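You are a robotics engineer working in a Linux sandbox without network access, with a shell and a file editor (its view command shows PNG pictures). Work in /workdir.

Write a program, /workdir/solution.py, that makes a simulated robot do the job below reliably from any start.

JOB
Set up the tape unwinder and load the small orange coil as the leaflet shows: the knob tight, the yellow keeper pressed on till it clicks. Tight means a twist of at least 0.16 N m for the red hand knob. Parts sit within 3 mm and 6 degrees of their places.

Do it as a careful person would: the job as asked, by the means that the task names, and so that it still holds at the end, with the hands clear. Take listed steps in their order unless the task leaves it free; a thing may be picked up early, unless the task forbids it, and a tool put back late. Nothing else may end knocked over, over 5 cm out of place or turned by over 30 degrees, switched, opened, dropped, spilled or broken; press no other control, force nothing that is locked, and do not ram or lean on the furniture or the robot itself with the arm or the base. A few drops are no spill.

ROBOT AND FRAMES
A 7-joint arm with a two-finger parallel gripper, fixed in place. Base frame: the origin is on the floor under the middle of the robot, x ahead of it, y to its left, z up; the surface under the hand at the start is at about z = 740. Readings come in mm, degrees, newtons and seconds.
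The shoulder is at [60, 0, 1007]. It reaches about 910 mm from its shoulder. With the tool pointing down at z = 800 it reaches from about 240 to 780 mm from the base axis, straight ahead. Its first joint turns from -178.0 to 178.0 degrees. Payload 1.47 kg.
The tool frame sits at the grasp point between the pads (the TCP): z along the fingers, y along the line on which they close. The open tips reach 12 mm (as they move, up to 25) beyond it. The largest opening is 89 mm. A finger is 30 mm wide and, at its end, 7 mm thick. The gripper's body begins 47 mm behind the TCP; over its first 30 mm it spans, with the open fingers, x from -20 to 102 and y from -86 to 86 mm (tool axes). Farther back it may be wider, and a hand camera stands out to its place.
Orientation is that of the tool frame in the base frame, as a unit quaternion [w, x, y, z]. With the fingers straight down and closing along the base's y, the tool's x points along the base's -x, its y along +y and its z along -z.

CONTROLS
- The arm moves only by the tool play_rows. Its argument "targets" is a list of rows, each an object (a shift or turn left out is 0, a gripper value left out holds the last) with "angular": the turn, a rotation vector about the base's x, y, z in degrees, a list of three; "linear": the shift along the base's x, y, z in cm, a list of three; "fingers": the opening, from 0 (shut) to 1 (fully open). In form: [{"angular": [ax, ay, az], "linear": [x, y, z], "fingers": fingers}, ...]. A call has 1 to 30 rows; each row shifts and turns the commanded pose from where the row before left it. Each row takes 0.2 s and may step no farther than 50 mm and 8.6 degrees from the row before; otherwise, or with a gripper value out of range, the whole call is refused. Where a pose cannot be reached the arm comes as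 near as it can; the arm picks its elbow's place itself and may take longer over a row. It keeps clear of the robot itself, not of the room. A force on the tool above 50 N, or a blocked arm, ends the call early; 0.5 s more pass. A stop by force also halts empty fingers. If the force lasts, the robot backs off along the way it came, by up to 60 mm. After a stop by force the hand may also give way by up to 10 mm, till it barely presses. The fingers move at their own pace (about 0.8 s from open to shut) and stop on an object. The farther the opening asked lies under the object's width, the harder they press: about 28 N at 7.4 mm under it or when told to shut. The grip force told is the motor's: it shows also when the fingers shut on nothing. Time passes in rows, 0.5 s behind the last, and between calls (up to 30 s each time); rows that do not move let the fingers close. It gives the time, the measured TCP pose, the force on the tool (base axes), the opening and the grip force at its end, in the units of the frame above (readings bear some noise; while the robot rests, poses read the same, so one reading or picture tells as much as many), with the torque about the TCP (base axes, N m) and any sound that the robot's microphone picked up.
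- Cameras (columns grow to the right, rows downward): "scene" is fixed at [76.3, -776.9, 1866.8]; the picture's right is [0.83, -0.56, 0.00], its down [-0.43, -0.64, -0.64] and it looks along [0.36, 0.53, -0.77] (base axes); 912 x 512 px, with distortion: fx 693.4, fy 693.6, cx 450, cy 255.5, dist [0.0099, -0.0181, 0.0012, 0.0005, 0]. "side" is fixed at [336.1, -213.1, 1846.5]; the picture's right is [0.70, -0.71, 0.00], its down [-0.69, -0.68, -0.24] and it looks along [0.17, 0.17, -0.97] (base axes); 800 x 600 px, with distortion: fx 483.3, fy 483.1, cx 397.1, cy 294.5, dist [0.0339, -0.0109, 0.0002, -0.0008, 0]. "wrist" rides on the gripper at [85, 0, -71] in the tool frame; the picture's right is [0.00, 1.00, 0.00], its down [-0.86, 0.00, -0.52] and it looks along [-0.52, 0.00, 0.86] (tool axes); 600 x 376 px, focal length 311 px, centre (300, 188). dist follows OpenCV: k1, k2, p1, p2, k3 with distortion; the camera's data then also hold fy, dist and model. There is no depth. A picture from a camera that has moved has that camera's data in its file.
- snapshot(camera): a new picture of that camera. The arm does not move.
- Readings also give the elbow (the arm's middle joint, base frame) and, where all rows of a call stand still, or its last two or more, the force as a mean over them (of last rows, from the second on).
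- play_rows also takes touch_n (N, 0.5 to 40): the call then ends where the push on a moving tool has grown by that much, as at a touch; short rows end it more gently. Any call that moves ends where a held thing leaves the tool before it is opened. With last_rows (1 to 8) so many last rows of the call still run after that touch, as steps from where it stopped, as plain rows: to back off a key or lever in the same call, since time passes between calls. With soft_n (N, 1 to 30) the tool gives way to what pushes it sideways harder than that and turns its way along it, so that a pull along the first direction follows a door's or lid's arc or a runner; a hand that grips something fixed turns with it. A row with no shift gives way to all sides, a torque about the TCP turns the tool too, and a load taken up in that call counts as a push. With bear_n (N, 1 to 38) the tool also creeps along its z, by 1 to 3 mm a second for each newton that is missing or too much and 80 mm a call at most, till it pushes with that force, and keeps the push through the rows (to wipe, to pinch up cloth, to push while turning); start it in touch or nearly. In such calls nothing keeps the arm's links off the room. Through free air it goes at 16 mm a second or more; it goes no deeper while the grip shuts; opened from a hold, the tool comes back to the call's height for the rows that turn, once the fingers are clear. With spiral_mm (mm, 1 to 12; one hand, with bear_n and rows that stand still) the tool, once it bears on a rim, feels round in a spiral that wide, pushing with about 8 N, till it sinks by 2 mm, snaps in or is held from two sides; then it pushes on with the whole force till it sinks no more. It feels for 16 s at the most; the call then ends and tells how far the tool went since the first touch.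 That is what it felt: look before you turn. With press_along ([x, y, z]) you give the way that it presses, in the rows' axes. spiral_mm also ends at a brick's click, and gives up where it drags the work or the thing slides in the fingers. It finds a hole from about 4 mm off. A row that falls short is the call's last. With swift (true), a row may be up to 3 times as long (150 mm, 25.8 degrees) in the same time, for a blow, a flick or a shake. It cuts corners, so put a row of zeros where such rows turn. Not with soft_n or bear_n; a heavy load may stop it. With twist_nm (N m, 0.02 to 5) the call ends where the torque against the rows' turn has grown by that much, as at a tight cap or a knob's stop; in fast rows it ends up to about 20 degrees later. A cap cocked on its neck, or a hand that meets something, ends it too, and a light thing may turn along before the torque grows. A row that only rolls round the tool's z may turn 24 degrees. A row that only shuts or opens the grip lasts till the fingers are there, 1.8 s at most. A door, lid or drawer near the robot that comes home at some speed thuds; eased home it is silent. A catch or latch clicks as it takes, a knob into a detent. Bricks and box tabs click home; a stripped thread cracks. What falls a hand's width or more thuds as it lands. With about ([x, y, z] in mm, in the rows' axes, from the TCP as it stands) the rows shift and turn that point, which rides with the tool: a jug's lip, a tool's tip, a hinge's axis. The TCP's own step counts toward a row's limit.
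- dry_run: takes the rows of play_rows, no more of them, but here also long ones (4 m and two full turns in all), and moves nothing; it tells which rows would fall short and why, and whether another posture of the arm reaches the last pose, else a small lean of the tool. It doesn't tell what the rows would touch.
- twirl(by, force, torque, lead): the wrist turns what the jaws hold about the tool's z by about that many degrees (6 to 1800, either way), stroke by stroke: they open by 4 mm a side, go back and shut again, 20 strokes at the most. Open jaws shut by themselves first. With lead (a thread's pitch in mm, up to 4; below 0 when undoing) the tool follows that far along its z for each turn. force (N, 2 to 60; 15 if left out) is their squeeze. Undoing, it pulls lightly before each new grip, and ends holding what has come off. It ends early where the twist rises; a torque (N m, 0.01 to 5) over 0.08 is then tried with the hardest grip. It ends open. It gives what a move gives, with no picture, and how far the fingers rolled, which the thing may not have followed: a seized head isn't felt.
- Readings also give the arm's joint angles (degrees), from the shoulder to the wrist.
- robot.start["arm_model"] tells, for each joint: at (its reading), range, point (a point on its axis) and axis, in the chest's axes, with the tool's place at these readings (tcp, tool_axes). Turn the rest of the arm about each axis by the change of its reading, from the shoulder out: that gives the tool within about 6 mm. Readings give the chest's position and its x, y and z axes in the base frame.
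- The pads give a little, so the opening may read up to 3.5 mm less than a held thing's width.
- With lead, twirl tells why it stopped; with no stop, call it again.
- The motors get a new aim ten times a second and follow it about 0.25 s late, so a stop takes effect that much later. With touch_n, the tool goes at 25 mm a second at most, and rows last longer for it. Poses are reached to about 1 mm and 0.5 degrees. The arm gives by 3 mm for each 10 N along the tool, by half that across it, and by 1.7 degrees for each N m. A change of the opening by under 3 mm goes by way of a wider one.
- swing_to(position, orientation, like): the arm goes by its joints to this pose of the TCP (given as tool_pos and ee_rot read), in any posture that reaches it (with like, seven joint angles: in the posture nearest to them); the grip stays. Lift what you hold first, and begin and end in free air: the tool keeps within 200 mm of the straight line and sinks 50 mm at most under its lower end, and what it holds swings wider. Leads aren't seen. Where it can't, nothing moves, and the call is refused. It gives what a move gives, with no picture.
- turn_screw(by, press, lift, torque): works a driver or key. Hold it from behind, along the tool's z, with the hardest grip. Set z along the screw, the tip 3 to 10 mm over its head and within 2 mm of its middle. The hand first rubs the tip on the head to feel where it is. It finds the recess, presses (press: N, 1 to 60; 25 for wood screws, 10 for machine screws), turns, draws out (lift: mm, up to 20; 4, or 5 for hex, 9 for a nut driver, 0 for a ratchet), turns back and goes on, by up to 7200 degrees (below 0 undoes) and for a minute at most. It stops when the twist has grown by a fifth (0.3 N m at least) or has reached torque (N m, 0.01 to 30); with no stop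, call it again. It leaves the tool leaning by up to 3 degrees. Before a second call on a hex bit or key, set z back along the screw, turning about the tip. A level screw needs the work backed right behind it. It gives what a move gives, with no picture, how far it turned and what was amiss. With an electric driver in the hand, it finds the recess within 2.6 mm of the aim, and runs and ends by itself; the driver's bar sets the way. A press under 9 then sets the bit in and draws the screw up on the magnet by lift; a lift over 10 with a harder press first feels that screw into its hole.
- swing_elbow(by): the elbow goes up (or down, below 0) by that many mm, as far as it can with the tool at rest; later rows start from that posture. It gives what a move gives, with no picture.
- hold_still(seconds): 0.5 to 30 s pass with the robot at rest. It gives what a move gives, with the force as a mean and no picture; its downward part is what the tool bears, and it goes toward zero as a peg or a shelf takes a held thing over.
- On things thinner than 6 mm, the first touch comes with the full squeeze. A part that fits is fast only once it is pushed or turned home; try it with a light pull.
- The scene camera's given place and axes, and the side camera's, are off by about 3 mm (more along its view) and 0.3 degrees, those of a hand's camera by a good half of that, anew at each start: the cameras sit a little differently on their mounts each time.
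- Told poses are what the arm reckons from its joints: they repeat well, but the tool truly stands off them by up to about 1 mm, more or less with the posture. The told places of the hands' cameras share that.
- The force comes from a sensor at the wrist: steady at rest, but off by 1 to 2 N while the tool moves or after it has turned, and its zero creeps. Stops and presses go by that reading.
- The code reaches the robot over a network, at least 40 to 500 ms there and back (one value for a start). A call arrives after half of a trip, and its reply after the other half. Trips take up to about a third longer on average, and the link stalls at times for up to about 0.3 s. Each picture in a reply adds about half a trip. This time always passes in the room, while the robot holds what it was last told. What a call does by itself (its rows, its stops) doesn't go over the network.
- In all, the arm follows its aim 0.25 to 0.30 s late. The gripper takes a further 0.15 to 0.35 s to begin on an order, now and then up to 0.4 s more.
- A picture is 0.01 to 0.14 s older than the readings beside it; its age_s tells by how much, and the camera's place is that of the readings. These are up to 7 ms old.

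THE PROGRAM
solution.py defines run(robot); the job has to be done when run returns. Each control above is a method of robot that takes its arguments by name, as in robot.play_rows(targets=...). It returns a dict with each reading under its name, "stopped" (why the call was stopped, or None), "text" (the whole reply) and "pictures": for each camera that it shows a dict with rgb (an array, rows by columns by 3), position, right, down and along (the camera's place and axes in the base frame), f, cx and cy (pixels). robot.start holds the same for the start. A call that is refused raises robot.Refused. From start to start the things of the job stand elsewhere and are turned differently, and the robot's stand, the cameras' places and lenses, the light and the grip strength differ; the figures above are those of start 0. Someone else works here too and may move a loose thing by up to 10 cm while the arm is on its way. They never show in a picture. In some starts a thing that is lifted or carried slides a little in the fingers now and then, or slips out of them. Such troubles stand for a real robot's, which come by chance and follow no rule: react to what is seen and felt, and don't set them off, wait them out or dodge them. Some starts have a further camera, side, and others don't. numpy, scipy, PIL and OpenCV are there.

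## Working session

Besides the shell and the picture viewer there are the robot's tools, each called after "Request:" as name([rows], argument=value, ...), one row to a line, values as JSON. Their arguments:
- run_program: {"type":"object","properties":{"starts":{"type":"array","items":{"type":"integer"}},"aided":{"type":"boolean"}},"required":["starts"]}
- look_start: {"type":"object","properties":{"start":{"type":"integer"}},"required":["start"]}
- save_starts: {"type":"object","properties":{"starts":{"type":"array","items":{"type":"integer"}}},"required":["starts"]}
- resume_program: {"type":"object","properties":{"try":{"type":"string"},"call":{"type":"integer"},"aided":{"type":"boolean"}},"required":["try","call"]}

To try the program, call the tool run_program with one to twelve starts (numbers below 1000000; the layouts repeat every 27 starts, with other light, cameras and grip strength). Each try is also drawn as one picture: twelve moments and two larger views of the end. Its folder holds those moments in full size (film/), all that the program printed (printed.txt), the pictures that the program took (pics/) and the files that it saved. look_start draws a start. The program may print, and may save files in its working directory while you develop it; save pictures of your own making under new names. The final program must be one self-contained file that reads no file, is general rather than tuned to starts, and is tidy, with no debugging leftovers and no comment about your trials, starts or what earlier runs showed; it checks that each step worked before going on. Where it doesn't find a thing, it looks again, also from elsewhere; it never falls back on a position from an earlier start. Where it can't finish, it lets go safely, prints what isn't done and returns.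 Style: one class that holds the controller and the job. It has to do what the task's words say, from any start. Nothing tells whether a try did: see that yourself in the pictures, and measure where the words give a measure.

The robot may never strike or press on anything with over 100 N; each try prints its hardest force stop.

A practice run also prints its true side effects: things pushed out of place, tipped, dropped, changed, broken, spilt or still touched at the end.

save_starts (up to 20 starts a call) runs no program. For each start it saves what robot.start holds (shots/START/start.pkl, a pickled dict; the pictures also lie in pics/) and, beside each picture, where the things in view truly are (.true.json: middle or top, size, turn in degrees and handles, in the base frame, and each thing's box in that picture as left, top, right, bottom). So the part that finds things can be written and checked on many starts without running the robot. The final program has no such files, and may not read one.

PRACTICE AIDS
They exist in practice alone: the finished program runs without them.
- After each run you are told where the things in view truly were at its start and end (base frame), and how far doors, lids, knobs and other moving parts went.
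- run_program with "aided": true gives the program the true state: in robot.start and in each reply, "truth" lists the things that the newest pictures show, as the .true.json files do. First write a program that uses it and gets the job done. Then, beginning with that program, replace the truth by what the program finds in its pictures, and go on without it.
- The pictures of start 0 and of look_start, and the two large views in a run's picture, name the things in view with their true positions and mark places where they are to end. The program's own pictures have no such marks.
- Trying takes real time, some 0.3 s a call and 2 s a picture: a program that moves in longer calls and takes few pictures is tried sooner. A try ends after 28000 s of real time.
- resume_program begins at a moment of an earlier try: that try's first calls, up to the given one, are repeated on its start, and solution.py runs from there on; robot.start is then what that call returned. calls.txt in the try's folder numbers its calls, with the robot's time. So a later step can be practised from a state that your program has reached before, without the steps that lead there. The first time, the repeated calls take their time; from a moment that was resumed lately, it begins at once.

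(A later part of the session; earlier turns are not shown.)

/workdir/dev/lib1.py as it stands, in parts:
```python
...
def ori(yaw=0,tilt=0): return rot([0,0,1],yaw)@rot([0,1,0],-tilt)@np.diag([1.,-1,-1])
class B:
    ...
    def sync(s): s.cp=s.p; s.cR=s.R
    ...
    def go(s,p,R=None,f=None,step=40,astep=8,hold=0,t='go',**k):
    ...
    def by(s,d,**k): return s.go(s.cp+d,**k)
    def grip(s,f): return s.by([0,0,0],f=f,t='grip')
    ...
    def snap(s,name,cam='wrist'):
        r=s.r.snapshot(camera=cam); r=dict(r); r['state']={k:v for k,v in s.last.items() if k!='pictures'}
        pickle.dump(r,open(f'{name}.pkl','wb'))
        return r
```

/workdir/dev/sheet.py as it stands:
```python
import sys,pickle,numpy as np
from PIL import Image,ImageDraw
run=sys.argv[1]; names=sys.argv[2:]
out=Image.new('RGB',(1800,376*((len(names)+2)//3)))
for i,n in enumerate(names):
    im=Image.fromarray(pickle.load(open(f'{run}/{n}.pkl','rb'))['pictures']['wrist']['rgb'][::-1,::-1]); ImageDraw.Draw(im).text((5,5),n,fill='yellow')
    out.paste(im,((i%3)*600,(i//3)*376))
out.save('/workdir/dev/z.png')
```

View /workdir/dev/z.png

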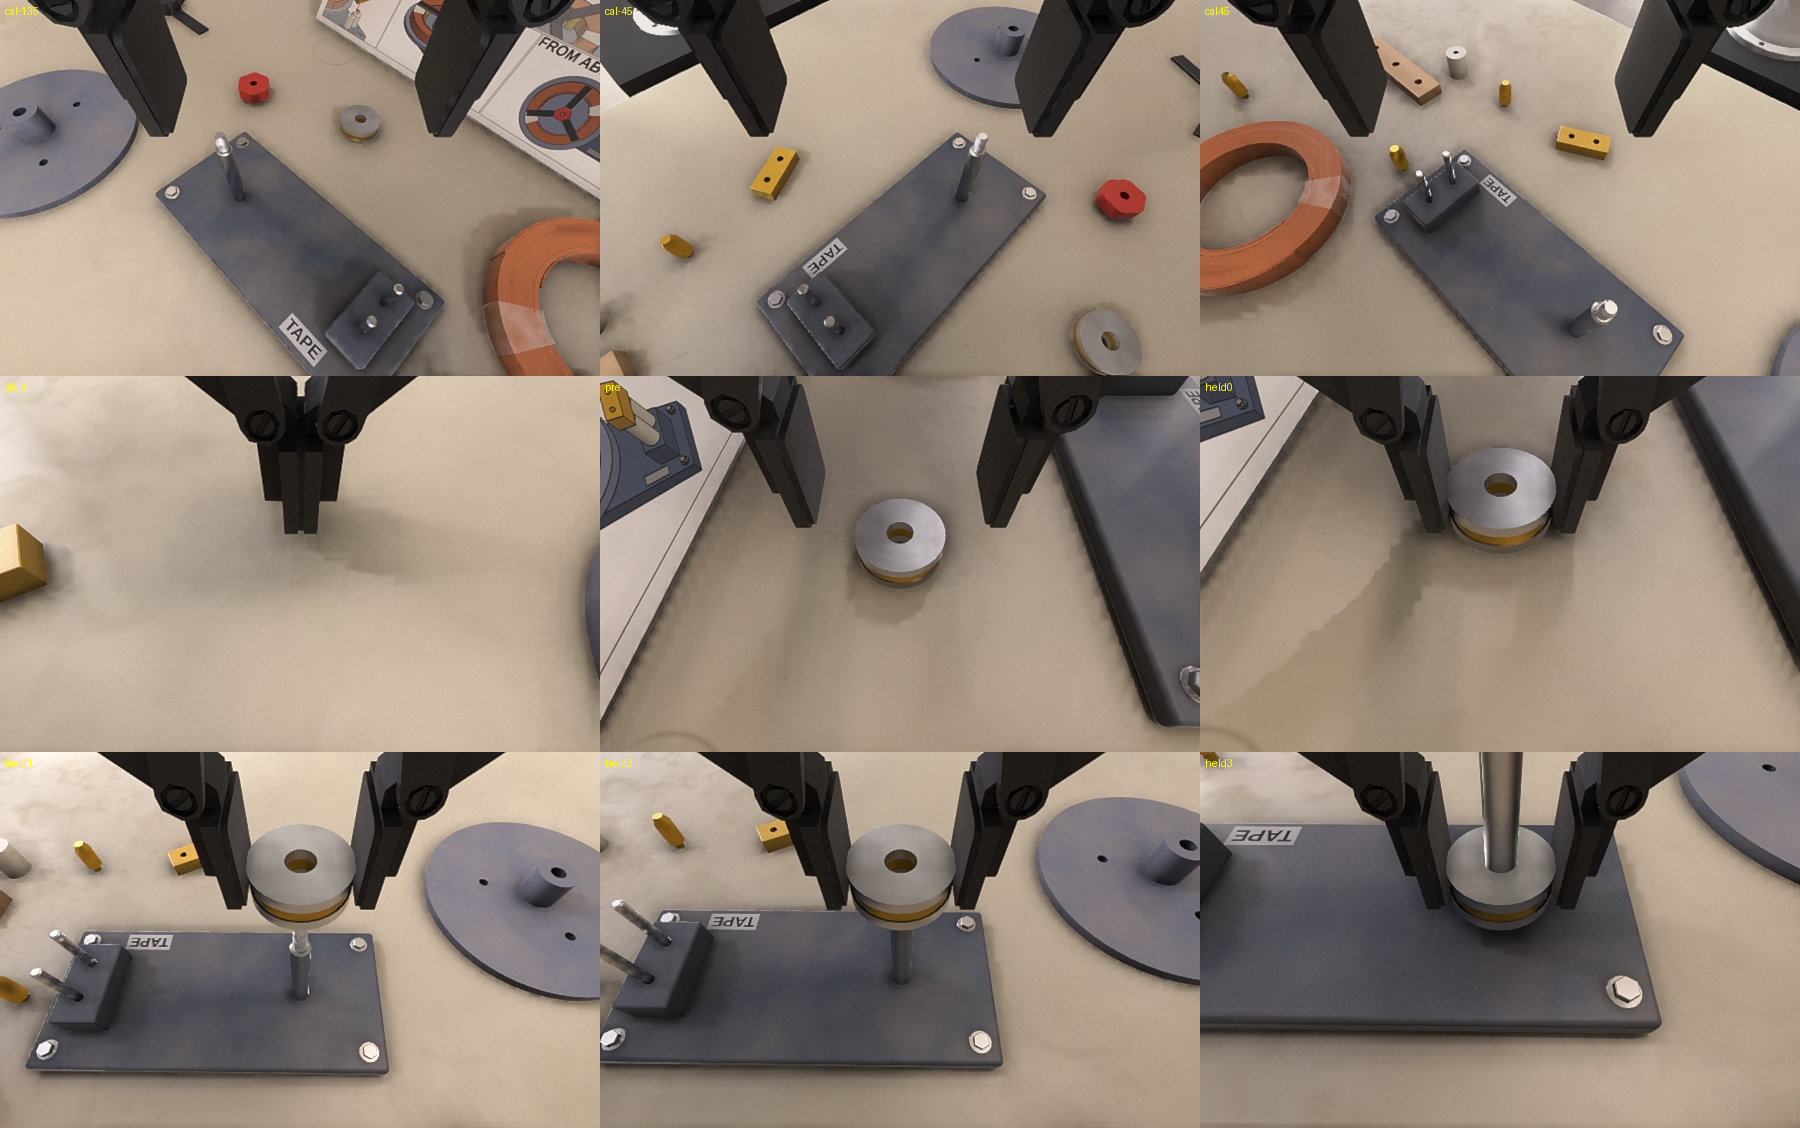

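```bash
cd /workdir; sed -n 27,30p runs/006_start0/printed.txt | cut -c1-330; tail -3 runs/006_start0/calls.txt
cat > dev/p4.py <<'E'
def T(r,name):
    return [(t['centre'],t['yaw'],t['tilt'],t['foot_top_z']) for t in r.get('truth',[]) if name in t['name']]
def run(robot):
    b=B(robot)
    b.grip(.6); b.go([560.5,40,900]); print(T(b.snap('b_on'),'bearing'))
    b.go([459,257,900],ori(0)); b.go([459,257,830],hold=2); b.snap('pl_pre'); b.go([459,257,778],hold=1,touch_n=5); b.grip(0)
    b.go([459,257,900],hold=3); b.snap('pl_held')
    b.go([560.5,40,900]); b.go([560.5,40,880],hold=2); b.by([0,0,-90],touch_n=6); b.by([0,0,0],hold=2); print(T(b.snap('pl_down'),'plate'))
    b.grip(.6); b.go([560.5,40,900],f=1,hold=2); print(T(b.snap('pl_on'),'plate'))
    for y in (-90,90,0):
        b.go([560.5,40,900],ori(y),hold=2); b.snap(f'pl_{y}')
    b.go([425,-166,900],ori(-20),f=.45); b.go([425,-166,810],hold=2); b.snap('pin_pre'); b.go([425,-166,779],hold=1,touch_n=5); b.grip(0)
    b.go([425,-166,900],hold=2); b.snap('pin_held')
E
cat dev/lib1.py dev/p4.py > solution.py
```

```text
go cmd [380.  60. 800.] err [-0.3 -0.2  0.1] [ 0.    0.   -0.23] F [-1.7, -3.2, 8.2] T [0.48, -0.26, 0.01] w 0.0 19.3 t 43.9 []
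go cmd [380.  60. 775.] err [-0.1  0.   0.2] [ 0.11  0.23 -0.23] F [-1.3, -3.3, 8.1] T [0.49, -0.2, 0.0] w 0.0 19.4 t 44.7 []
go cmd [380.  60. 755.] err [-0.5  0.   9.4] [ 0.11  0.23 -0.23] F [0.0, -0.2, -0.2] T [0.01, 0.02, 0.0] w 0.0 19.4 t 46.4 ["stopped in row 1: the force on the tool changed by as much as was asked; the commanded pose now lies on the row's line, as far along as the tool got"]
go cmd [379.5  60.  764.4] err [0.1 0.  0. ] [0. 0. 0.] F [0.2, -0.2, -0.1] T [0.01, 0.02, 0.0] w 0.0 19.1 t 47.7 ['mean force: [0.15, -0.13, -0.09]']
52 75.0 s play_rows
53 76.3 s play_rows
54 76.4 s snapshot
```

Request:
resume_program(try="runs/006_start0", call=53, aided=true)

```text
start 0: the program ran to its end; ended at 123 s after 31 calls; force stops 0; side effects: tt pin2 is still touched; picture: runs/007_start0/film.png
truly, at the start (base frame, mm): thrust bearing middle [711.0, 22.0, 748.0], turned 94.0 degrees; coil plate middle [459.0, 257.0, 758.0], turned 163.0 degrees; centring pin middle [562.0, -176.0, 757.0], turned -145.0 degrees; centring pin middle [425.0, -166.0, 757.0], turned 95.0 degrees; centring pin middle [634.0, -393.0, 757.0], turned -138.0 degrees; small orange tape coil middle [684.0, -241.0, 751.0], turned -85.0 degrees; three-armed coil retainer middle [707.0, 378.0, 749.0], turned -59.0 degrees; white guide roller middle [427.0, -246.0, 755.0], turned -2.0 degrees; white guide roller middle [533.0, -427.0, 755.0], turned 131.0 degrees; red hand knob middle [664.0, 143.0, 749.0], turned 165.0 degrees; yellow roller keeper middle [412.0, -65.0, 747.0], turned -152.0 degrees
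truly, at the end (base frame, mm): thrust bearing middle [560.0, 40.0, 760.0], turned 10.0 degrees; coil plate middle [540.0, 276.0, 758.0], turned 163.0 degrees; centring pin middle [562.0, -176.0, 757.0], turned -145.0 degrees; centring pin middle [426.0, -165.0, 878.0], turned 95.0 degrees; centring pin middle [634.0, -393.0, 757.0], turned -138.0 degrees; small orange tape coil middle [684.0, -241.0, 751.0], turned -85.0 degrees; three-armed coil retainer middle [707.0, 378.0, 749.0], turned -59.0 degrees; white guide roller middle [427.0, -246.0, 755.0], turned -2.0 degrees; white guide roller middle [533.0, -427.0, 755.0], turned 131.0 degrees; red hand knob middle [664.0, 143.0, 749.0], turned 165.0 degrees; yellow roller keeper middle [412.0, -65.0, 747.0], turned -152.0 degrees
0.   -0.11  0.  ] F [-0.4, -0.1, -0.3] T [0.0, -0.06, 0.0] w 0.0 21.1 t 89.4 ['mean force: [-0.54, -0.18, -0.03]']
go cmd [560.5  40.  900. ] err [-0.1 -0.2 -0.6] [0.11 0.   0.  ] F [-0.6, 0.1, 0.4] T [-0.02, -0.08, 0.0] w 0.0 21.5 t 91.5 []
go cmd [560.5  40.  880. ] err [-0.6 -0.2 -0.3] [ 0.    0.   -0.11] F [-0.4, 0.4, 0.0] T [-0.06, -0.06, 0.01] w 0.0 21.1 t 92.8 ['mean force: [-0.11, 0.36, -0.21]']
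go cmd [560.5  40.  790. ] err [ 0.1  0.3 72.2] [ 0.    0.   -0.11] F [-0.3, -0.4, 0.9] T [0.04, 0.02, -0.01] w 0.0 20.6 t 94.6 ["stopped in row 1: the force on the tool changed by as much as was asked; the commanded pose now lies on the row's line, as far along as the tool got"]
go cmd [560.6  40.3 862.2] err [0. 0. 0.] [0. 0. 0.] F [0.0, -0.3, 0.4] T [0.04, 0.01, -0.01] w 0.0 20.9 t 95.9 ['mean force: [-0.08, -0.41, 0.68]']
[([540.0, 276.0, 758.0], 163.0, 0, [740.0, 776.0])]
grip cmd [560.6  40.3 862.2] err [ 0.   0.  -0.2] [0. 0. 0.] F [-0.1, -0.4, 0.0] T [0.06, -0.02, -0.01] w 52.8 0.0 t 97.8 ['mean force: [-0.01, -0.23, 0.15]']
go cmd [560.5  40.  900. ] err [-1.  -0.1  0. ] [0. 0. 0.] F [0.6, -0.2, 0.4] T [0.02, 0.09, -0.01] w 88.8 0.1 t 99.0 ['mean force: [-0.09, -0.22, 0.46]']
[([540.0, 276.0, 758.0], 163.0, 0, [740.0, 776.0])]
go cmd [560.5  40.  900. ] err [-0.8  0.   0.3] [ 0.08 -0.24 -0.16] F [1.2, 0.4, -2.3] T [-0.06, 0.18, -0.01] w 88.8 0.0 t 102.7 ['mean force: [0.86, 0.52, -2.3]']
go cmd [560.5  40.  900. ] err [-0.7 -0.1  0.4] [-0.08 -0.08  0.16] F [0.7, 0.9, -2.6] T [-0.12, 0.1, -0.01] w 88.8 0.2 t 108.6 ['mean force: [0.63, 1.02, -2.43]']
go cmd [560.5  40.  900. ] err [-0.6  0.   0.4] [0.   0.   0.11] F [0.1, -0.1, -0.3] T [0.01, 0.02, -0.01] w 88.8 0.0 t 112.3 ['mean force: [0.14, -0.09, -0.1]']
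go cmd [ 425. -166.  900.] err [-0.6  1.1 -0.4] [-0.04 -0.23  0.3 ] F [0.1, -0.1, 0.1] T [0.02, 0.01, -0.01] w 40.0 0.0 t 115.4 []
go cmd [ 425. -166.  810.] err [-0.6  0.5 -0.2] [ 0.04  0.23 -0.04] F [0.2, 0.1, -0.1] T [-0.01, 0.03, -0.01] w 40.0 0.1 t 117.0 ['mean force: [0.47, -0.39, -0.5]']
go cmd [ 425. -166.  779.] err [-0.7  1.1  0. ] [ 0.04  0.23 -0.04] F [0.1, -0.4, 0.3] T [0.05, 0.02, 0.0] w 40.0 0.0 t 119.3 []
grip cmd [ 425. -166.  779.] err [-0.7  1.1  0.1] [ 0.04  0.23 -0.04] F [0.0, -0.1, 0.0] T [0.0, 0.0, 0.0] w 14.0 28.0 t 120.8 ['mean force: [0.07, -0.13, 0.12]']
go cmd [ 425. -166.  900.] err [-0.9  0.3  0.2] [ 0.04  0.23 -0.15] F [0.3, 0.2, -0.5] T [-0.03, 0.05, -0.01] w 14.0 28.2 t 122.7 ['mean force: [-0.23, 0.12, -0.19]']
```

```bash
cd /workdir; head -9 runs/007_start0/printed.txt | cut -c1-250; python3 dev/sheet.py runs/007_start0 b_on pl_pre pin_held; python3 -c "
import pickle
for n in ('b_on','pl_pre','pl_held'):
    print(n,[t['centre'] for t in pickle.load(open(f'runs/007_start0/{n}.pkl','rb'))['truth'] if 'plate' in t['name']])"; cat runs/007_start0/calls.txt | sed -n 52,62p
```

```text
grip cmd [561.5  39.4 791.3] err [0.  0.1 0. ] [0. 0. 0.] F [0.2, -0.2, 0.1] T [0.03, 0.02, 0.0] w 52.8 0.0 t 77.5 ['mean force: [0.03, -0.22, 0.19]']
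go cmd [560.5  40.  900. ] err [-1.  -0.4 -0.9] [-0.11 -0.   -0.  ] F [0.3, 0.0, -0.1] T [-0.01, 0.05, 0.01] w 52.8 0.0 t 78.8 []
[([560.0, 40.0, 760.0], 10.0, 0, [752.0, 768.0])]
go cmd [459. 257. 900.] err [-0.7  0.7  0. ] [-0.11 -0.23 -0.11] F [0.2, -0.1, 0.4] T [0.02, 0.03, 0.0] w 52.8 0.0 t 80.9 []
go cmd [459. 257. 830.] err [-0.1  0.7 -0.3] [ 0.   -0.11  0.  ] F [0.1, 0.0, 0.4] T [0.0, 0.01, 0.01] w 52.8 0.1 t 82.4 ['mean force: [0.48, 0.11, 0.01]']
go cmd [459. 257. 778.] err [-0.1  0.3 -0.3] [-0.11 -0.11  0.  ] F [-0.1, 0.4, -0.4] T [-0.05, -0.01, 0.01] w 52.8 0.0 t 85.5 []
grip cmd [459. 257. 778.] err [-0.1  0.3 -0.3] [ 0.   -0.11  0.  ] F [-0.1, 0.5, -0.3] T [-0.07, 0.0, 0.01] w 0.0 21.2 t 87.2 ['mean force: [-0.13, 0.4, -0.33]']
go cmd [459. 257. 900.] err [-0.7  0.1 -0.2] [ 0.   -0.11  0.  ] F [-0.4, -0.1, -0.3] T [0.0, -0.06, 0.0] w 0.0 21.1 t 89.4 ['mean force: [-0.54, -0.18, -0.03]']
go cmd [560.5  40.  900. ] err [-0.1 -0.2 -0.6] [0.11 0.   0.  ] F [-0.6, 0.1, 0.4] T [-0.02, -0.08, 0.0] w 0.0 21.5 t 91.5 []
b_on [[459.0, 257.0, 758.0]]
pl_pre [[540.0, 276.0, 758.0]]
pl_held [[540.0, 276.0, 758.0]]
52 75.0 s play_rows
53 76.3 s play_rows
54 77.5 s play_rows
55 78.8 s play_rows
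56 79.0 s snapshot
57 80.9 s play_rows
58 82.4 s play_rows
59 82.5 s snapshot
60 85.5 s play_rows
61 87.2 s play_rows
62 89.4 s play_rows
```

View /workdir/dev/z.png

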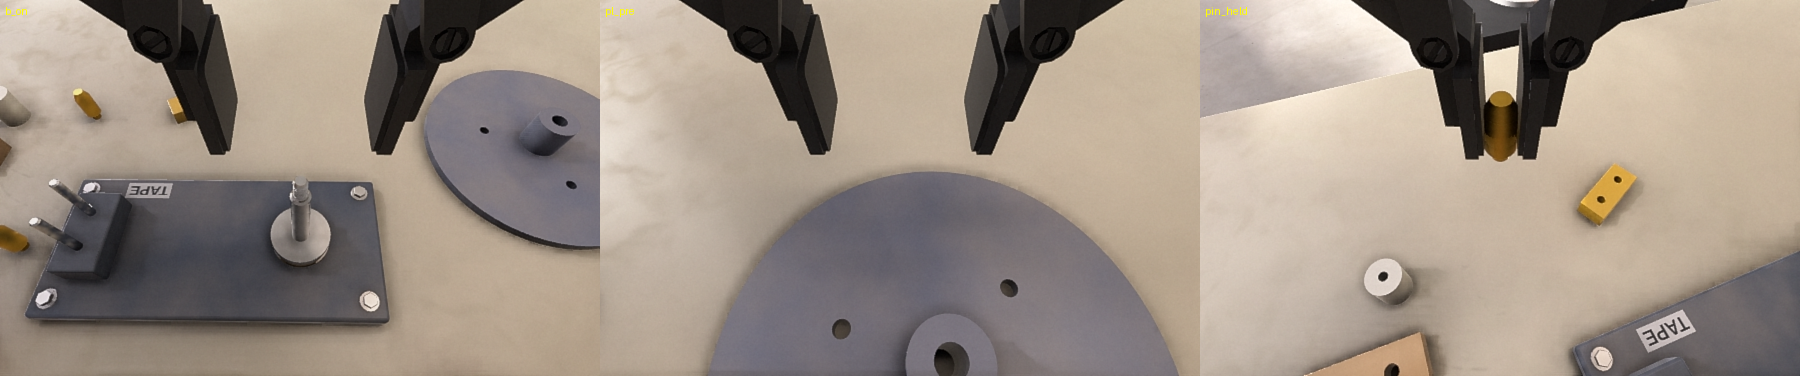

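```bash
cd /workdir
cat >> dev/lib1.py <<'E'
def T(r,name):
    return [(t['centre'],t['yaw'],t['tilt'],t['foot_top_z']) for t in r.get('truth',[]) if name in t['name']]
E
cat > dev/p4.py <<'E'
def run(robot):
    b=B(robot)
    b.go([540,276,830],hold=2); b.snap('pl_pre'); b.go([540,276,778],hold=1,touch_n=5); b.grip(0)
    b.go([540,276,900],hold=3); b.snap('pl_held')
    b.go([560.5,40,900]); b.go([560.5,40,885],hold=2); b.by([0,0,-90],touch_n=6); b.by([0,0,0],hold=2); print(T(b.snap('pl_down'),'plate'))
    b.grip(.6); b.go([560.5,40,900],f=1,hold=2); t=T(b.snap('pl_on'),'plate'); print(t)
    yaw=t[0][1]
    for k,(x,y) in enumerate([(425,-166),(562,-176),(634,-393)]):
        g=-20 if k!=1 else -90
        b.go([x,y,900],ori(g),f=.45); b.go([x,y,830],hold=2); print(T(b.snap(f'pin_pre{k}'),'pin')); b.go([x,y,781],hold=1,touch_n=5); b.grip(0)
        b.go([x,y,900],hold=2)
        a=(yaw+90+120*k+180)%360-180
        h=np.array([560.3,40,0])+46.5*np.array([np.cos(np.radians(a)),np.sin(np.radians(a)),0])
        b.go(h+[0,0,900],ori((a+90)%180-90)); b.go(h+[0,0,845],hold=2); b.snap(f'pin_over{k}')
        b.go(h+[0,0,822]); b.by([0,0,-15],touch_n=2); b.snap(f'pin_touch{k}')
        b.by([0,0,0],hold=2,bear_n=5,spiral_mm=3); print(T(b.snap(f'pin_in{k}'),'pin')); b.sync()
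        b.grip(.3); b.go(h+[0,0,900],hold=1); r=b.snap(f'pin_after{k}'); print(T(r,'pin'),T(r,'plate')); yaw=T(r,'plate')[0][1]
E
cat dev/lib1.py dev/p4.py > solution.py
```

```text
(no output)
```

Request:
resume_program(try="runs/007_start0", call=58, aided=true)

```text
start 0: the program ran to its end; ended at 189 s after 65 calls; force stops 0; side effects: none; picture: runs/008_start0/film.png
truly, at the start (base frame, mm): thrust bearing middle [711.0, 22.0, 748.0], turned 94.0 degrees; coil plate middle [459.0, 257.0, 758.0], turned 163.0 degrees; centring pin middle [562.0, -176.0, 757.0], turned -145.0 degrees; centring pin middle [425.0, -166.0, 757.0], turned 95.0 degrees; centring pin middle [634.0, -393.0, 757.0], turned -138.0 degrees; small orange tape coil middle [684.0, -241.0, 751.0], turned -85.0 degrees; three-armed coil retainer middle [707.0, 378.0, 749.0], turned -59.0 degrees; white guide roller middle [427.0, -246.0, 755.0], turned -2.0 degrees; white guide roller middle [533.0, -427.0, 755.0], turned 131.0 degrees; red hand knob middle [664.0, 143.0, 749.0], turned 165.0 degrees; yellow roller keeper middle [412.0, -65.0, 747.0], turned -152.0 degrees
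truly, at the end (base frame, mm): coil plate middle [560.0, 40.0, 786.0], turned 164.0 degrees; centring pin middle [606.0, 51.0, 785.0], turned -43.0 degrees; centring pin middle [548.0, -5.0, 785.0], turned -170.0 degrees; centring pin middle [528.0, 74.0, 785.0], turned -164.0 degrees; small orange tape coil middle [684.0, -241.0, 751.0], turned -85.0 degrees; three-armed coil retainer middle [707.0, 378.0, 749.0], turned -59.0 degrees; white guide roller middle [427.0, -246.0, 755.0], turned -2.0 degrees; white guide roller middle [533.0, -427.0, 755.0], turned 131.0 degrees; red hand knob middle [664.0, 143.0, 749.0], turned 165.0 degrees; yellow roller keeper middle [412.0, -65.0, 747.0], turned -152.0 degrees; leaflet middle [909.0, -18.0, 873.0], turned -94.0 degrees
d [ 634. -393.  830.] err [ 0.1 -0.6 -0.1] [-0.21  0.15 -0.04] F [0.1, 0.6, -0.6] T [-0.09, 0.02, 0.0] w 39.6 0.0 t 160.8 ['mean force: [0.16, 0.42, -0.44]']
[([606.0, 53.0, 785.0], -42.0, 0, [768.0, 802.0]), ([549.0, -5.0, 785.0], -169.0, 0, [768.0, 802.0]), ([634.0, -393.0, 757.0], -138.0, 0, [740.0, 773.0])]
go cmd [ 634. -393.  781.] err [ 0.4 -0.3  0. ] [-0.21  0.15 -0.04] F [-0.2, -0.3, -0.1] T [0.05, -0.03, 0.0] w 39.6 0.0 t 163.9 []
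grip cmd [ 634. -393.  781.] err [ 0.4 -0.2 -0.1] [-0.21  0.15 -0.04] F [0.1, 0.1, 0.1] T [0.02, 0.0, 0.0] w 14.0 27.7 t 165.3 ['mean force: [0.03, -0.06, -0.02]']
go cmd [ 634. -393.  900.] err [ 0.5 -0.3 -0.4] [-0.21  0.15 -0.04] F [-0.5, 0.0, -0.6] T [-0.01, -0.08, 0.0] w 14.0 28.3 t 167.0 ['mean force: [-0.42, 0.26, 0.21]']
go cmd [527.42  72.88 900.  ] err [-0.32 -0.38 -0.2 ] [0.03 0.36 0.23] F [0.0, 0.4, -0.7] T [-0.05, -0.01, 0.0] w 14.0 27.7 t 170.1 []
go cmd [527.42  72.88 845.  ] err [ 0.28 -0.18 -0.2 ] [ 0.21 -0.09 -0.18] F [0.2, 0.1, -0.6] T [-0.02, 0.03, 0.0] w 14.0 27.9 t 171.6 ['mean force: [0.3, 0.24, -1.13]']
go cmd [527.42  72.88 822.  ] err [-0.12 -0.58  0.  ] [ 0.21 -0.09 -0.18] F [-0.1, 0.1, -0.9] T [-0.01, -0.01, 0.0] w 14.0 27.3 t 172.7 []
go cmd [527.42  72.88 807.  ] err [ 0.38 -0.08  8.8 ] [ 0.21 -0.09 -0.18] F [-0.4, -0.1, 0.5] T [0.05, 0.06, 0.0] w 14.0 28.3 t 173.9 ["stopped in row 1: the force on the tool changed by as much as was asked; the commanded pose now lies on the row's line, as far along as the tool got"]
go cmd [527.8  72.8 815.8] err [ 0.6 -0.2 -6.5] [0.04 0.1  1.13] F [-0.5, -0.6, 1.4] T [0.0, 0.05, 0.0] w 14.0 28.1 t 186.0 ['mean force: [-0.05, -0.67, 4.26]', 'the tool went since the first touch: [0.7, -0.4, 0.2]', 'stopped in row 3: it sank and bears again, or is held from two sides; the commanded pose is now the measured one']
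[([606.0, 52.0, 785.0], -43.0, 0, [768.0, 802.0]), ([548.0, -5.0, 785.0], -170.0, 0, [768.0, 802.0]), ([528.0, 73.0, 785.0], -164.0, 1, [768.0, 802.0])]
grip cmd [528.4  72.6 809.3] err [ 0.2  0.2 -0.1] [ 0.11 -0.04 -0.  ] F [-0.3, -0.3, 0.5] T [0.04, -0.05, 0.01] w 26.8 0.0 t 187.4 ['mean force: [-0.16, -0.26, 0.49]']
go cmd [527.42  72.88 900.  ] err [ 0.18  0.12 -0.1 ] [ 0.11 -0.04 -0.  ] F [0.3, -0.3, -0.2] T [0.05, 0.04, 0.0] w 26.8 0.1 t 188.9 []
[([606.0, 51.0, 785.0], -43.0, 0, [768.0, 802.0]), ([548.0, -5.0, 785.0], -170.0, 0, [768.0, 802.0]), ([528.0, 74.0, 785.0], -164.0, 0, [768.0, 802.0])] [([560.0, 40.0, 786.0], 164.0, 0, [768.0, 804.0])]
```

```bash
cd /workdir; sed -E 's/ T \[[^]]*\]//; s/the force on the tool changed.*got/touch/' runs/008_start0/printed.txt | cut -c1-260 | sed -n '3,10p;20,24p;34,38p'; python3 dev/sheet.py runs/008_start0 pl_held pl_on pin_over0 pin_over1 pin_touch1 pin_after2; tail -2 runs/008_start0/calls.txt
```

```text
grip cmd [540. 276. 778.] err [-0.1 -0.3  0.5] [-0.11  0.11 -0.11] F [0.2, 0.0, 0.0] w 31.2 27.6 t 88.8 ['mean force: [0.17, 0.11, 0.24]']
go cmd [540. 276. 900.] err [-0.4 -0.2  0. ] [-0.11  0.11 -0.11] F [0.3, 0.1, -3.6] w 31.2 27.4 t 90.9 ['mean force: [-0.03, 0.1, -3.36]']
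go cmd [560.5  40.  900. ] err [-0.3  0.2 -0.4] [-0.11  0.23 -0.11] F [-0.3, 0.4, -3.9] w 30.8 28.1 t 93.0 []
go cmd [560.5  40.  885. ] err [-0.8 -0.3  0. ] [-0.11  0.11 -0.11] F [0.1, 0.3, -3.6] w 30.8 27.8 t 94.3 ['mean force: [0.45, 0.3, -3.7]']
go cmd [560.5  40.  795. ] err [-0.1 -0.1 13. ] [-0.11  0.11 -0.11] F [-0.2, -0.5, -1.6] w 30.8 27.9 t 98.5 ["stopped in row 3: touch"]
go cmd [560.4  39.9 808. ] err [0. 0. 0.] [0. 0. 0.] F [0.5, -0.4, -2.7] w 30.8 28.4 t 99.8 ['mean force: [0.28, -0.4, -2.38]']
[([560.0, 41.0, 786.0], 165.0, 0, [768.0, 804.0])]
grip cmd [560.4  39.9 808. ] err [0. 0. 0.] [0. 0. 0.] F [0.2, -0.3, 0.3] w 53.6 0.0 t 101.5 ['mean force: [0.07, -0.28, -0.4]']
go cmd [548.26  -4.92 845.  ] err [-0.76  0.32  0.2 ] [ 0.09  0.07 -0.11] F [-0.1, 0.5, -2.3] w 14.0 28.0 t 118.1 ['mean force: [0.3, 0.41, -2.53]']
go cmd [548.26  -4.92 822.  ] err [-0.36 -0.78  0.8 ] [ 0.09  0.07 -0.11] F [0.0, 0.5, -2.1] w 14.0 28.4 t 119.2 []
go cmd [548.26  -4.92 807.  ] err [-0.76 -0.48  9.7 ] [ 0.09  0.07 -0.11] F [-0.4, 0.1, 1.4] w 14.0 27.7 t 120.5 ["stopped in row 1: touch"]
go cmd [547.5  -5.4 816.7] err [ 0.1 -1.8 -7.6] [0. 0. 0.] F [-0.6, -0.2, 0.9] w 14.0 28.5 t 124.9 ['mean force: [-0.92, -0.09, 3.21]', 'the tool went since the first touch: [-0.1, -1.6, -7.0]', 'stopped in row 3: it sank and bears again, or is held from two s
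[([562.0, -176.0, 757.0], -145.0, 0, [740.0, 773.0]), ([548.0, -5.0, 785.0], -170.0, 0, [768.0, 802.0]), ([634.0, -393.0, 757.0], -138.0, 0, [740.0, 773.0])]
go cmd [605.42  51.25 900.  ] err [0.68 1.35 0.1 ] [-0.24  0.09 -0.22] F [-0.3, -0.9, 1.5] w 13.7 28.3 t 143.9 []
go cmd [605.42  51.25 845.  ] err [ 0.18  1.05 -0.2 ] [-0.1  -0.13 -0.22] F [-0.5, -0.9, 2.0] w 13.7 27.9 t 145.4 ['mean force: [0.0, -0.88, 1.64]']
go cmd [605.42  51.25 822.  ] err [ 0.68  1.45 -0.1 ] [-0.1  -0.13 -0.22] F [-0.6, -1.1, 2.2] w 13.7 27.7 t 146.4 []
go cmd [605.42  51.25 807.  ] err [0.08 1.05 9.  ] [-0.23 -0.03 -0.22] F [-0.8, -0.3, 1.0] w 13.7 27.7 t 147.7 ["stopped in row 1: touch"]
go cmd [605.5  52.3 816. ] err [-0.4  0.  -6.4] [ 0.14 -0.21  0.  ] F [-0.6, 0.4, 0.3] w 13.7 27.9 t 151.3 ['mean force: [-1.72, -0.03, 2.91]', 'the tool went since the first touch: [-0.4, -0.1, -6.3]', 'stopped in row 3: it sank and bears again, or is held fr
122 188.9 s play_rows
123 189.0 s snapshot
```

View /workdir/dev/z.png

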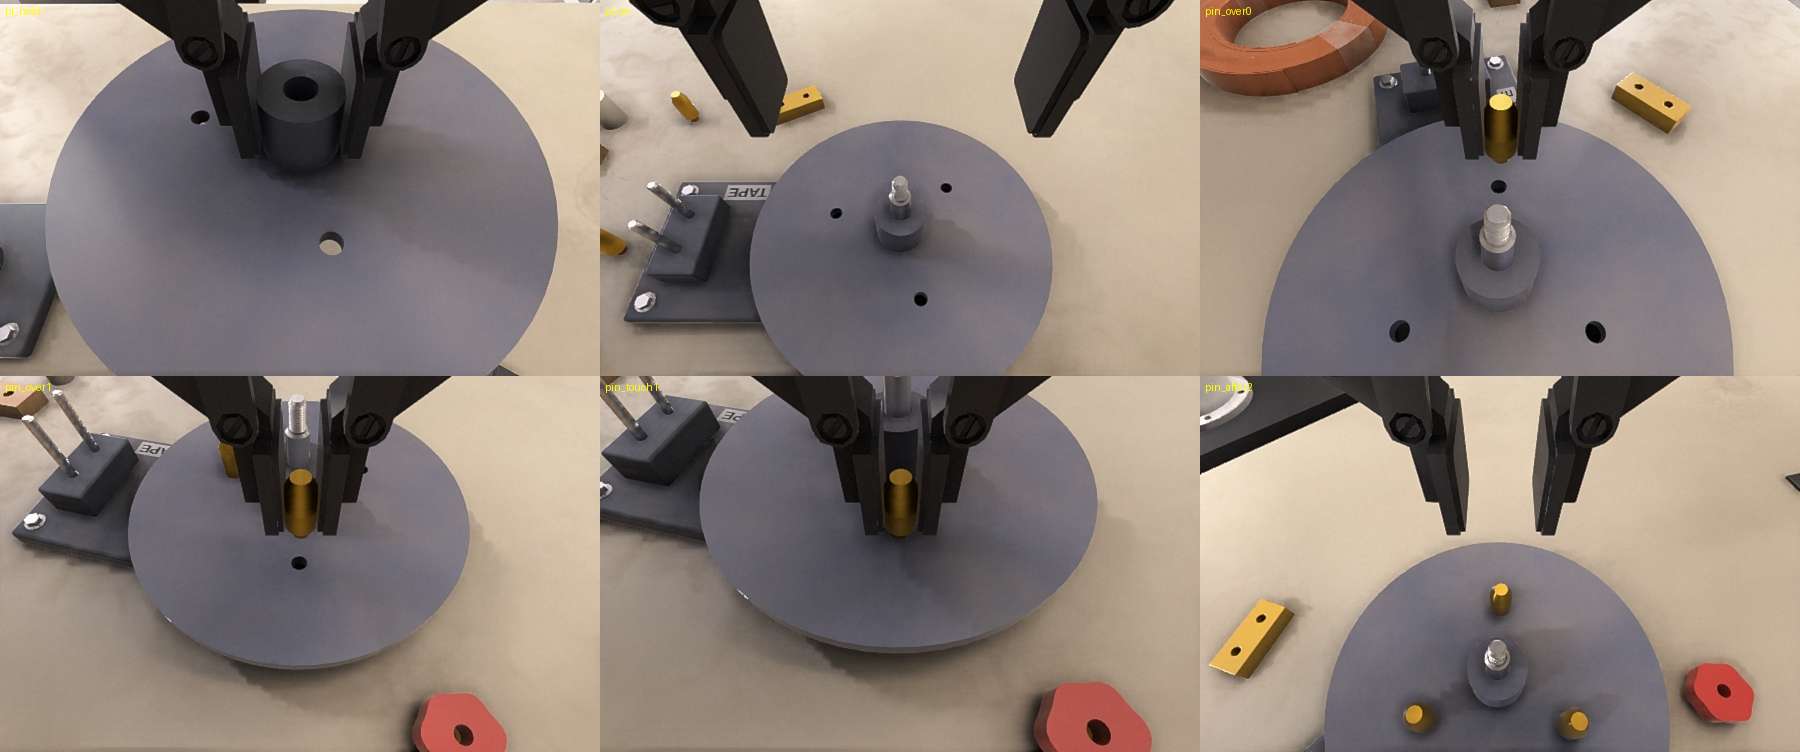

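```bash
cd /workdir
cat > dev/p5.py <<'E'
def run(robot):
    b=B(robot)
    u=lambda a: np.array([np.cos(np.radians(a)),np.sin(np.radians(a)),0])
    S=np.array([560.4,40,0])
    b.go([600,-100,920],ori(0),f=1,hold=1)
    c=np.array([684,-241,0.]); g=c+70*u(134+60)
    b.go(g+[0,0,900],ori(14-90),f=.6); b.go(g+[0,0,830],hold=1); print(T(b.snap('coil_pre'),'coil'))
    b.go(g+[0,0,768],touch_n=5); b.grip(0); b.go(g+[0,0,900],hold=3); print(T(b.snap('coil_held'),'coil'))
    g=S+70*u(194)
    b.go(g+[0,0,900],hold=1); b.go(g+[0,0,850],hold=2); print(T(b.snap('coil_over'),'coil'))
    b.by([0,0,-55],touch_n=6); b.grip(.45); b.go(g+[0,0,900]); b.go(S+[0,0,930],ori(0),f=1,hold=1); print(T(b.snap('coil_on'),'coil'))
    h=np.array([693,369.5,0])
    b.go(h+[0,0,900],ori(30),f=.6); b.go(h+[0,0,830],hold=1); print(T(b.snap('ret_pre'),'retainer'))
    b.go(h+[0,0,771],touch_n=5); b.grip(0); b.go(h+[0,0,900],hold=3); b.snap('ret_held')
    b.go(S+[0,0,900],ori(14),hold=1); b.go(S+[0,0,880],hold=1); b.snap('ret_over'); b.by([0,0,-55],touch_n=6); b.grip(.6); b.go(S+[0,0,900],hold=1); print(T(b.snap('ret_on'),'retainer'))
    k=np.array([664,143,0.])
    b.go(k+[0,0,900],ori(15),f=.7); b.go(k+[0,0,830],hold=1); print(T(b.snap('knob_pre'),'knob'))
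    b.go(k+[0,0,768],touch_n=5); b.grip(0); b.go(k+[0,0,900],hold=3); b.snap('knob_held')
    b.go(S+[0,0,900],ori(0),hold=1); b.go(S+[0,0,875],hold=1); b.by([0,0,-20],touch_n=3); print(T(b.snap('knob_touch'),'knob'))
E
cat dev/lib1.py dev/p5.py > solution.py
cat > dev/show.sh <<'E'
sed -E 's/ T \[[^]]*\]//; s/the force on the tool changed.*got/touch/; s/ err (\[[^]]*\]) \[[^]]*\]/ err \1/' $1/printed.txt | cut -c1-${2:-230}
E
```

```text
(no output)
```

Request:
resume_program(try="runs/008_start0", call=122, aided=true)

```text
start 0: the program ran to its end; ended at 245 s after 41 calls; force stops 1, the hardest at 50 N; side effects: tt knob is still touched; picture: runs/009_start0/film.png
truly, at the start (base frame, mm): thrust bearing middle [711.0, 22.0, 748.0], turned 94.0 degrees; coil plate middle [459.0, 257.0, 758.0], turned 163.0 degrees; centring pin middle [562.0, -176.0, 757.0], turned -145.0 degrees; centring pin middle [425.0, -166.0, 757.0], turned 95.0 degrees; centring pin middle [634.0, -393.0, 757.0], turned -138.0 degrees; small orange tape coil middle [684.0, -241.0, 751.0], turned -85.0 degrees; three-armed coil retainer middle [707.0, 378.0, 749.0], turned -59.0 degrees; white guide roller middle [427.0, -246.0, 755.0], turned -2.0 degrees; white guide roller middle [533.0, -427.0, 755.0], turned 131.0 degrees; red hand knob middle [664.0, 143.0, 749.0], turned 165.0 degrees; yellow roller keeper middle [412.0, -65.0, 747.0], turned -152.0 degrees
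truly, at the end (base frame, mm): thrust bearing middle [560.0, 40.0, 760.0], turned 10.0 degrees; coil plate middle [560.0, 40.0, 786.0], turned 162.0 degrees; centring pin middle [606.0, 50.0, 785.0], turned -43.0 degrees; centring pin middle [546.0, -5.0, 785.0], turned -166.0 degrees; centring pin middle [528.0, 75.0, 785.0], turned -164.0 degrees; small orange tape coil middle [560.0, 40.0, 787.0], turned -87.0 degrees; three-armed coil retainer middle [720.0, 358.0, 749.0], turned -56.0 degrees; white guide roller middle [427.0, -246.0, 755.0], turned -2.0 degrees; white guide roller middle [533.0, -427.0, 755.0], turned 131.0 degrees; red hand knob middle [560.0, 40.0, 839.0], turned 150.0 degrees; yellow roller keeper middle [412.0, -65.0, 747.0], turned -152.0 degrees; leaflet middle [909.0, -18.0, 873.0], turned -94.0 degrees
.03  0.23 -0.  ] F [-0.3, -0.1, 0.3] T [0.01, -0.04, 0.0] w 0.0 0.0 t 225.5 ['stops so far: 1, the hardest at 50 N']
go cmd [560.4  40.  825. ] err [-0.4 -0.4 37.4] [-0.03  0.23 -0.  ] F [0.0, -0.1, 0.3] T [0.02, 0.02, 0.0] w 0.0 0.0 t 227.5 ['stops so far: 1, the hardest at 50 N', "stopped in row 1: the force on the tool changed by as much as was asked; the commanded pose now lies on the row's line, as far along as the tool got"]
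grip cmd [560.   39.6 862.4] err [-0.3  0.1 -0.1] [0. 0. 0.] F [0.3, -0.2, -0.3] T [0.02, 0.04, 0.0] w 53.6 0.1 t 229.2 ['mean force: [0.17, -0.17, -0.1]', 'stops so far: 1, the hardest at 50 N']
go cmd [560.4  40.  900. ] err [ 0.1  0.  -0.2] [ 0.02 -0.11  0.  ] F [0.2, 0.0, -0.6] T [0.01, 0.02, 0.0] w 53.6 0.1 t 230.3 ['stops so far: 1, the hardest at 50 N']
[([720.0, 358.0, 749.0], -56.0, 0, [740.0, 758.0])]
go cmd [664. 143. 900.] err [-0.2  0.2  0.1] [ 0.03 -0.23 -0.07] F [0.5, -0.5, 0.3] T [0.07, 0.06, 0.01] w 62.8 0.0 t 231.9 ['stops so far: 1, the hardest at 50 N']
go cmd [664. 143. 830.] err [-0.2 -0.3 -0.4] [ 0.16 -0.33 -0.07] F [0.1, -0.2, -0.3] T [0.04, 0.01, 0.01] w 62.8 0.1 t 233.2 ['stops so far: 1, the hardest at 50 N']
[([664.0, 143.0, 749.0], 165.0, 0, [740.0, 758.0])]
go cmd [664. 143. 768.] err [-0.5  0.5 -0.1] [ 0.16 -0.33 -0.07] F [0.2, 0.2, -0.3] T [-0.04, 0.03, 0.0] w 62.8 0.1 t 236.6 ['stops so far: 1, the hardest at 50 N']
grip cmd [664. 143. 768.] err [-0.8  0.4 -0.5] [ 0.16 -0.33 -0.07] F [0.2, 0.3, 0.0] T [-0.02, 0.05, 0.0] w 37.2 27.8 t 238.1 ['mean force: [0.27, 0.26, 0.11]', 'stops so far: 1, the hardest at 50 N']
go cmd [664. 143. 900.] err [-0.3  0.5 -0.2] [ 0.16 -0.33 -0.07] F [0.3, 0.2, 0.0] T [-0.03, 0.04, 0.0] w 37.2 28.1 t 240.2 ['mean force: [0.16, 0.45, 0.17]', 'stops so far: 1, the hardest at 50 N']
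go cmd [560.4  40.  900. ] err [-0.3  0.3 -0.7] [0.23 0.11 0.  ] F [0.0, 0.2, -0.3] T [-0.04, 0.01, 0.0] w 37.2 27.9 t 242.0 ['stops so far: 1, the hardest at 50 N']
go cmd [560.4  40.  875. ] err [-0.3 -0.4 -0.5] [0.23 0.11 0.  ] F [0.3, 0.4, -0.5] T [-0.06, 0.05, 0.0] w 37.2 27.9 t 243.1 ['stops so far: 1, the hardest at 50 N']
go cmd [560.4  40.  855. ] err [-1.1 -0.5  2.8] [0.34 0.11 0.  ] F [-0.3, -0.3, 0.1] T [0.01, -0.01, 0.0] w 37.2 27.3 t 244.8 ['stops so far: 1, the hardest at 50 N', "stopped in row 1: the force on the tool changed by as much as was asked; the commanded pose now lies on the row's line, as far along as the tool got"]
[([560.0, 40.0, 839.0], 150.0, 0, [830.0, 848.0])]
```

```bash
cd /workdir; sh dev/show.sh runs/009_start0 | sed -n '3,21p'; python3 dev/sheet.py runs/009_start0 coil_held coil_over coil_on ret_pre ret_held knob_touch; sed -n '134,142p' runs/009_start0/calls.txt
```

```text
go cmd [ 616.08 -257.93  830.  ] err [-0.48 -0.07 -0.6 ] F [0.0, 0.8, -1.2] w 52.8 0.0 t 190.3 []
[([560.0, 40.0, 786.0], 162.0, 0, [768.0, 804.0]), ([684.0, -241.0, 751.0], -85.0, 0, [740.0, 762.0]), ([707.0, 378.0, 749.0], -59.0, 0, [740.0, 758.0])]
go cmd [ 616.08 -257.93  768.  ] err [ 0.12  0.13 -0.2 ] F [-0.1, 0.1, -0.1] w 52.8 0.1 t 193.7 []
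grip cmd [ 616.08 -257.93  768.  ] err [0.02 0.13 0.  ] F [0.3, 0.1, 0.8] w 32.0 28.0 t 195.7 ['mean force: [-0.33, 0.16, 0.25]']
go cmd [ 616.08 -257.93  900.  ] err [-0.48  0.43 -0.4 ] F [-0.5, 0.4, -3.5] w 32.0 28.1 t 198.0 ['mean force: [-0.19, 0.59, -3.29]']
[([560.0, 40.0, 786.0], 162.0, 0, [768.0, 804.0]), ([683.0, -239.0, 882.0], -84.0, 1, [869.0, 895.0]), ([707.0, 378.0, 749.0], -59.0, 0, [740.0, 758.0])]
go cmd [492.48  23.07 900.  ] err [-0.18  0.33 -0.6 ] F [-0.1, 0.2, -4.0] w 32.0 27.9 t 200.6 []
go cmd [492.48  23.07 850.  ] err [ 0.52  0.33 -0.6 ] F [0.0, 0.3, -3.8] w 32.0 28.4 t 202.1 ['mean force: [0.08, 0.35, -4.12]']
[([560.0, 40.0, 786.0], 162.0, 0, [768.0, 804.0]), ([560.0, 42.0, 832.0], -84.0, 1, [818.0, 845.0]), ([707.0, 378.0, 749.0], -59.0, 0, [740.0, 758.0])]
go cmd [492.48  23.07 795.  ] err [-0.38  0.13 10.9 ] F [-0.1, 0.1, -3.5] w 31.6 28.2 t 205.1 ["stopped in row 2: touch"]
grip cmd [492.1  23.2 805.9] err [1.  0.2 0.1] F [0.2, 0.1, 0.0] w 40.0 0.0 t 206.4 ['mean force: [-0.07, 0.1, -0.7]']
go cmd [492.48  23.07 900.  ] err [-0.08  0.13  0.4 ] F [0.5, 0.2, 0.2] w 40.0 0.1 t 207.7 []
go cmd [560.4  40.  930. ] err [ 1.1 -0.2  0.2] F [-0.6, -0.7, 2.1] w 88.8 0.0 t 210.6 []
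[([560.0, 40.0, 786.0], 162.0, 0, [768.0, 804.0]), ([560.0, 40.0, 787.0], -87.0, 0, [776.0, 798.0]), ([707.0, 378.0, 749.0], -59.0, 0, [740.0, 758.0])]
go cmd [693.  369.5 900. ] err [-12.1 -28.4   1.4] F [0.1, -0.9, 1.1] w 52.8 0.0 t 213.4 ['out of reach, approached as far as the arm can: row 9 (row 9: the arm is stretched; short by 31.0 mm and 2.0 degrees)']
go cmd [693.  369.5 830. ] err [-12.2 -28.1   2. ] F [-0.1, -0.2, 1.4] w 52.8 0.2 t 214.7 []
[([707.0, 378.0, 749.0], -59.0, 0, [740.0, 758.0])]
go cmd [693.  369.5 771. ] err [-11.4 -27.6   9.3] F [-0.1, 0.0, 1.4] w 53.2 0.4 t 218.1 ["stopped in row 2: touch"]
grip cmd [681.6 341.9 780.3] err [0.1 0.3 1.9] F [-0.8, 0.3, 3.3] w 0.0 21.0 t 219.8 ['mean force: [-0.58, 0.28, 2.79]']
134 205.1 s play_rows
135 206.4 s play_rows
136 207.7 s play_rows
137 210.6 s play_rows
138 210.7 s snapshot
139 213.4 s play_rows
140 214.7 s play_rows
141 214.8 s snapshot
142 218.1 s play_rows
```

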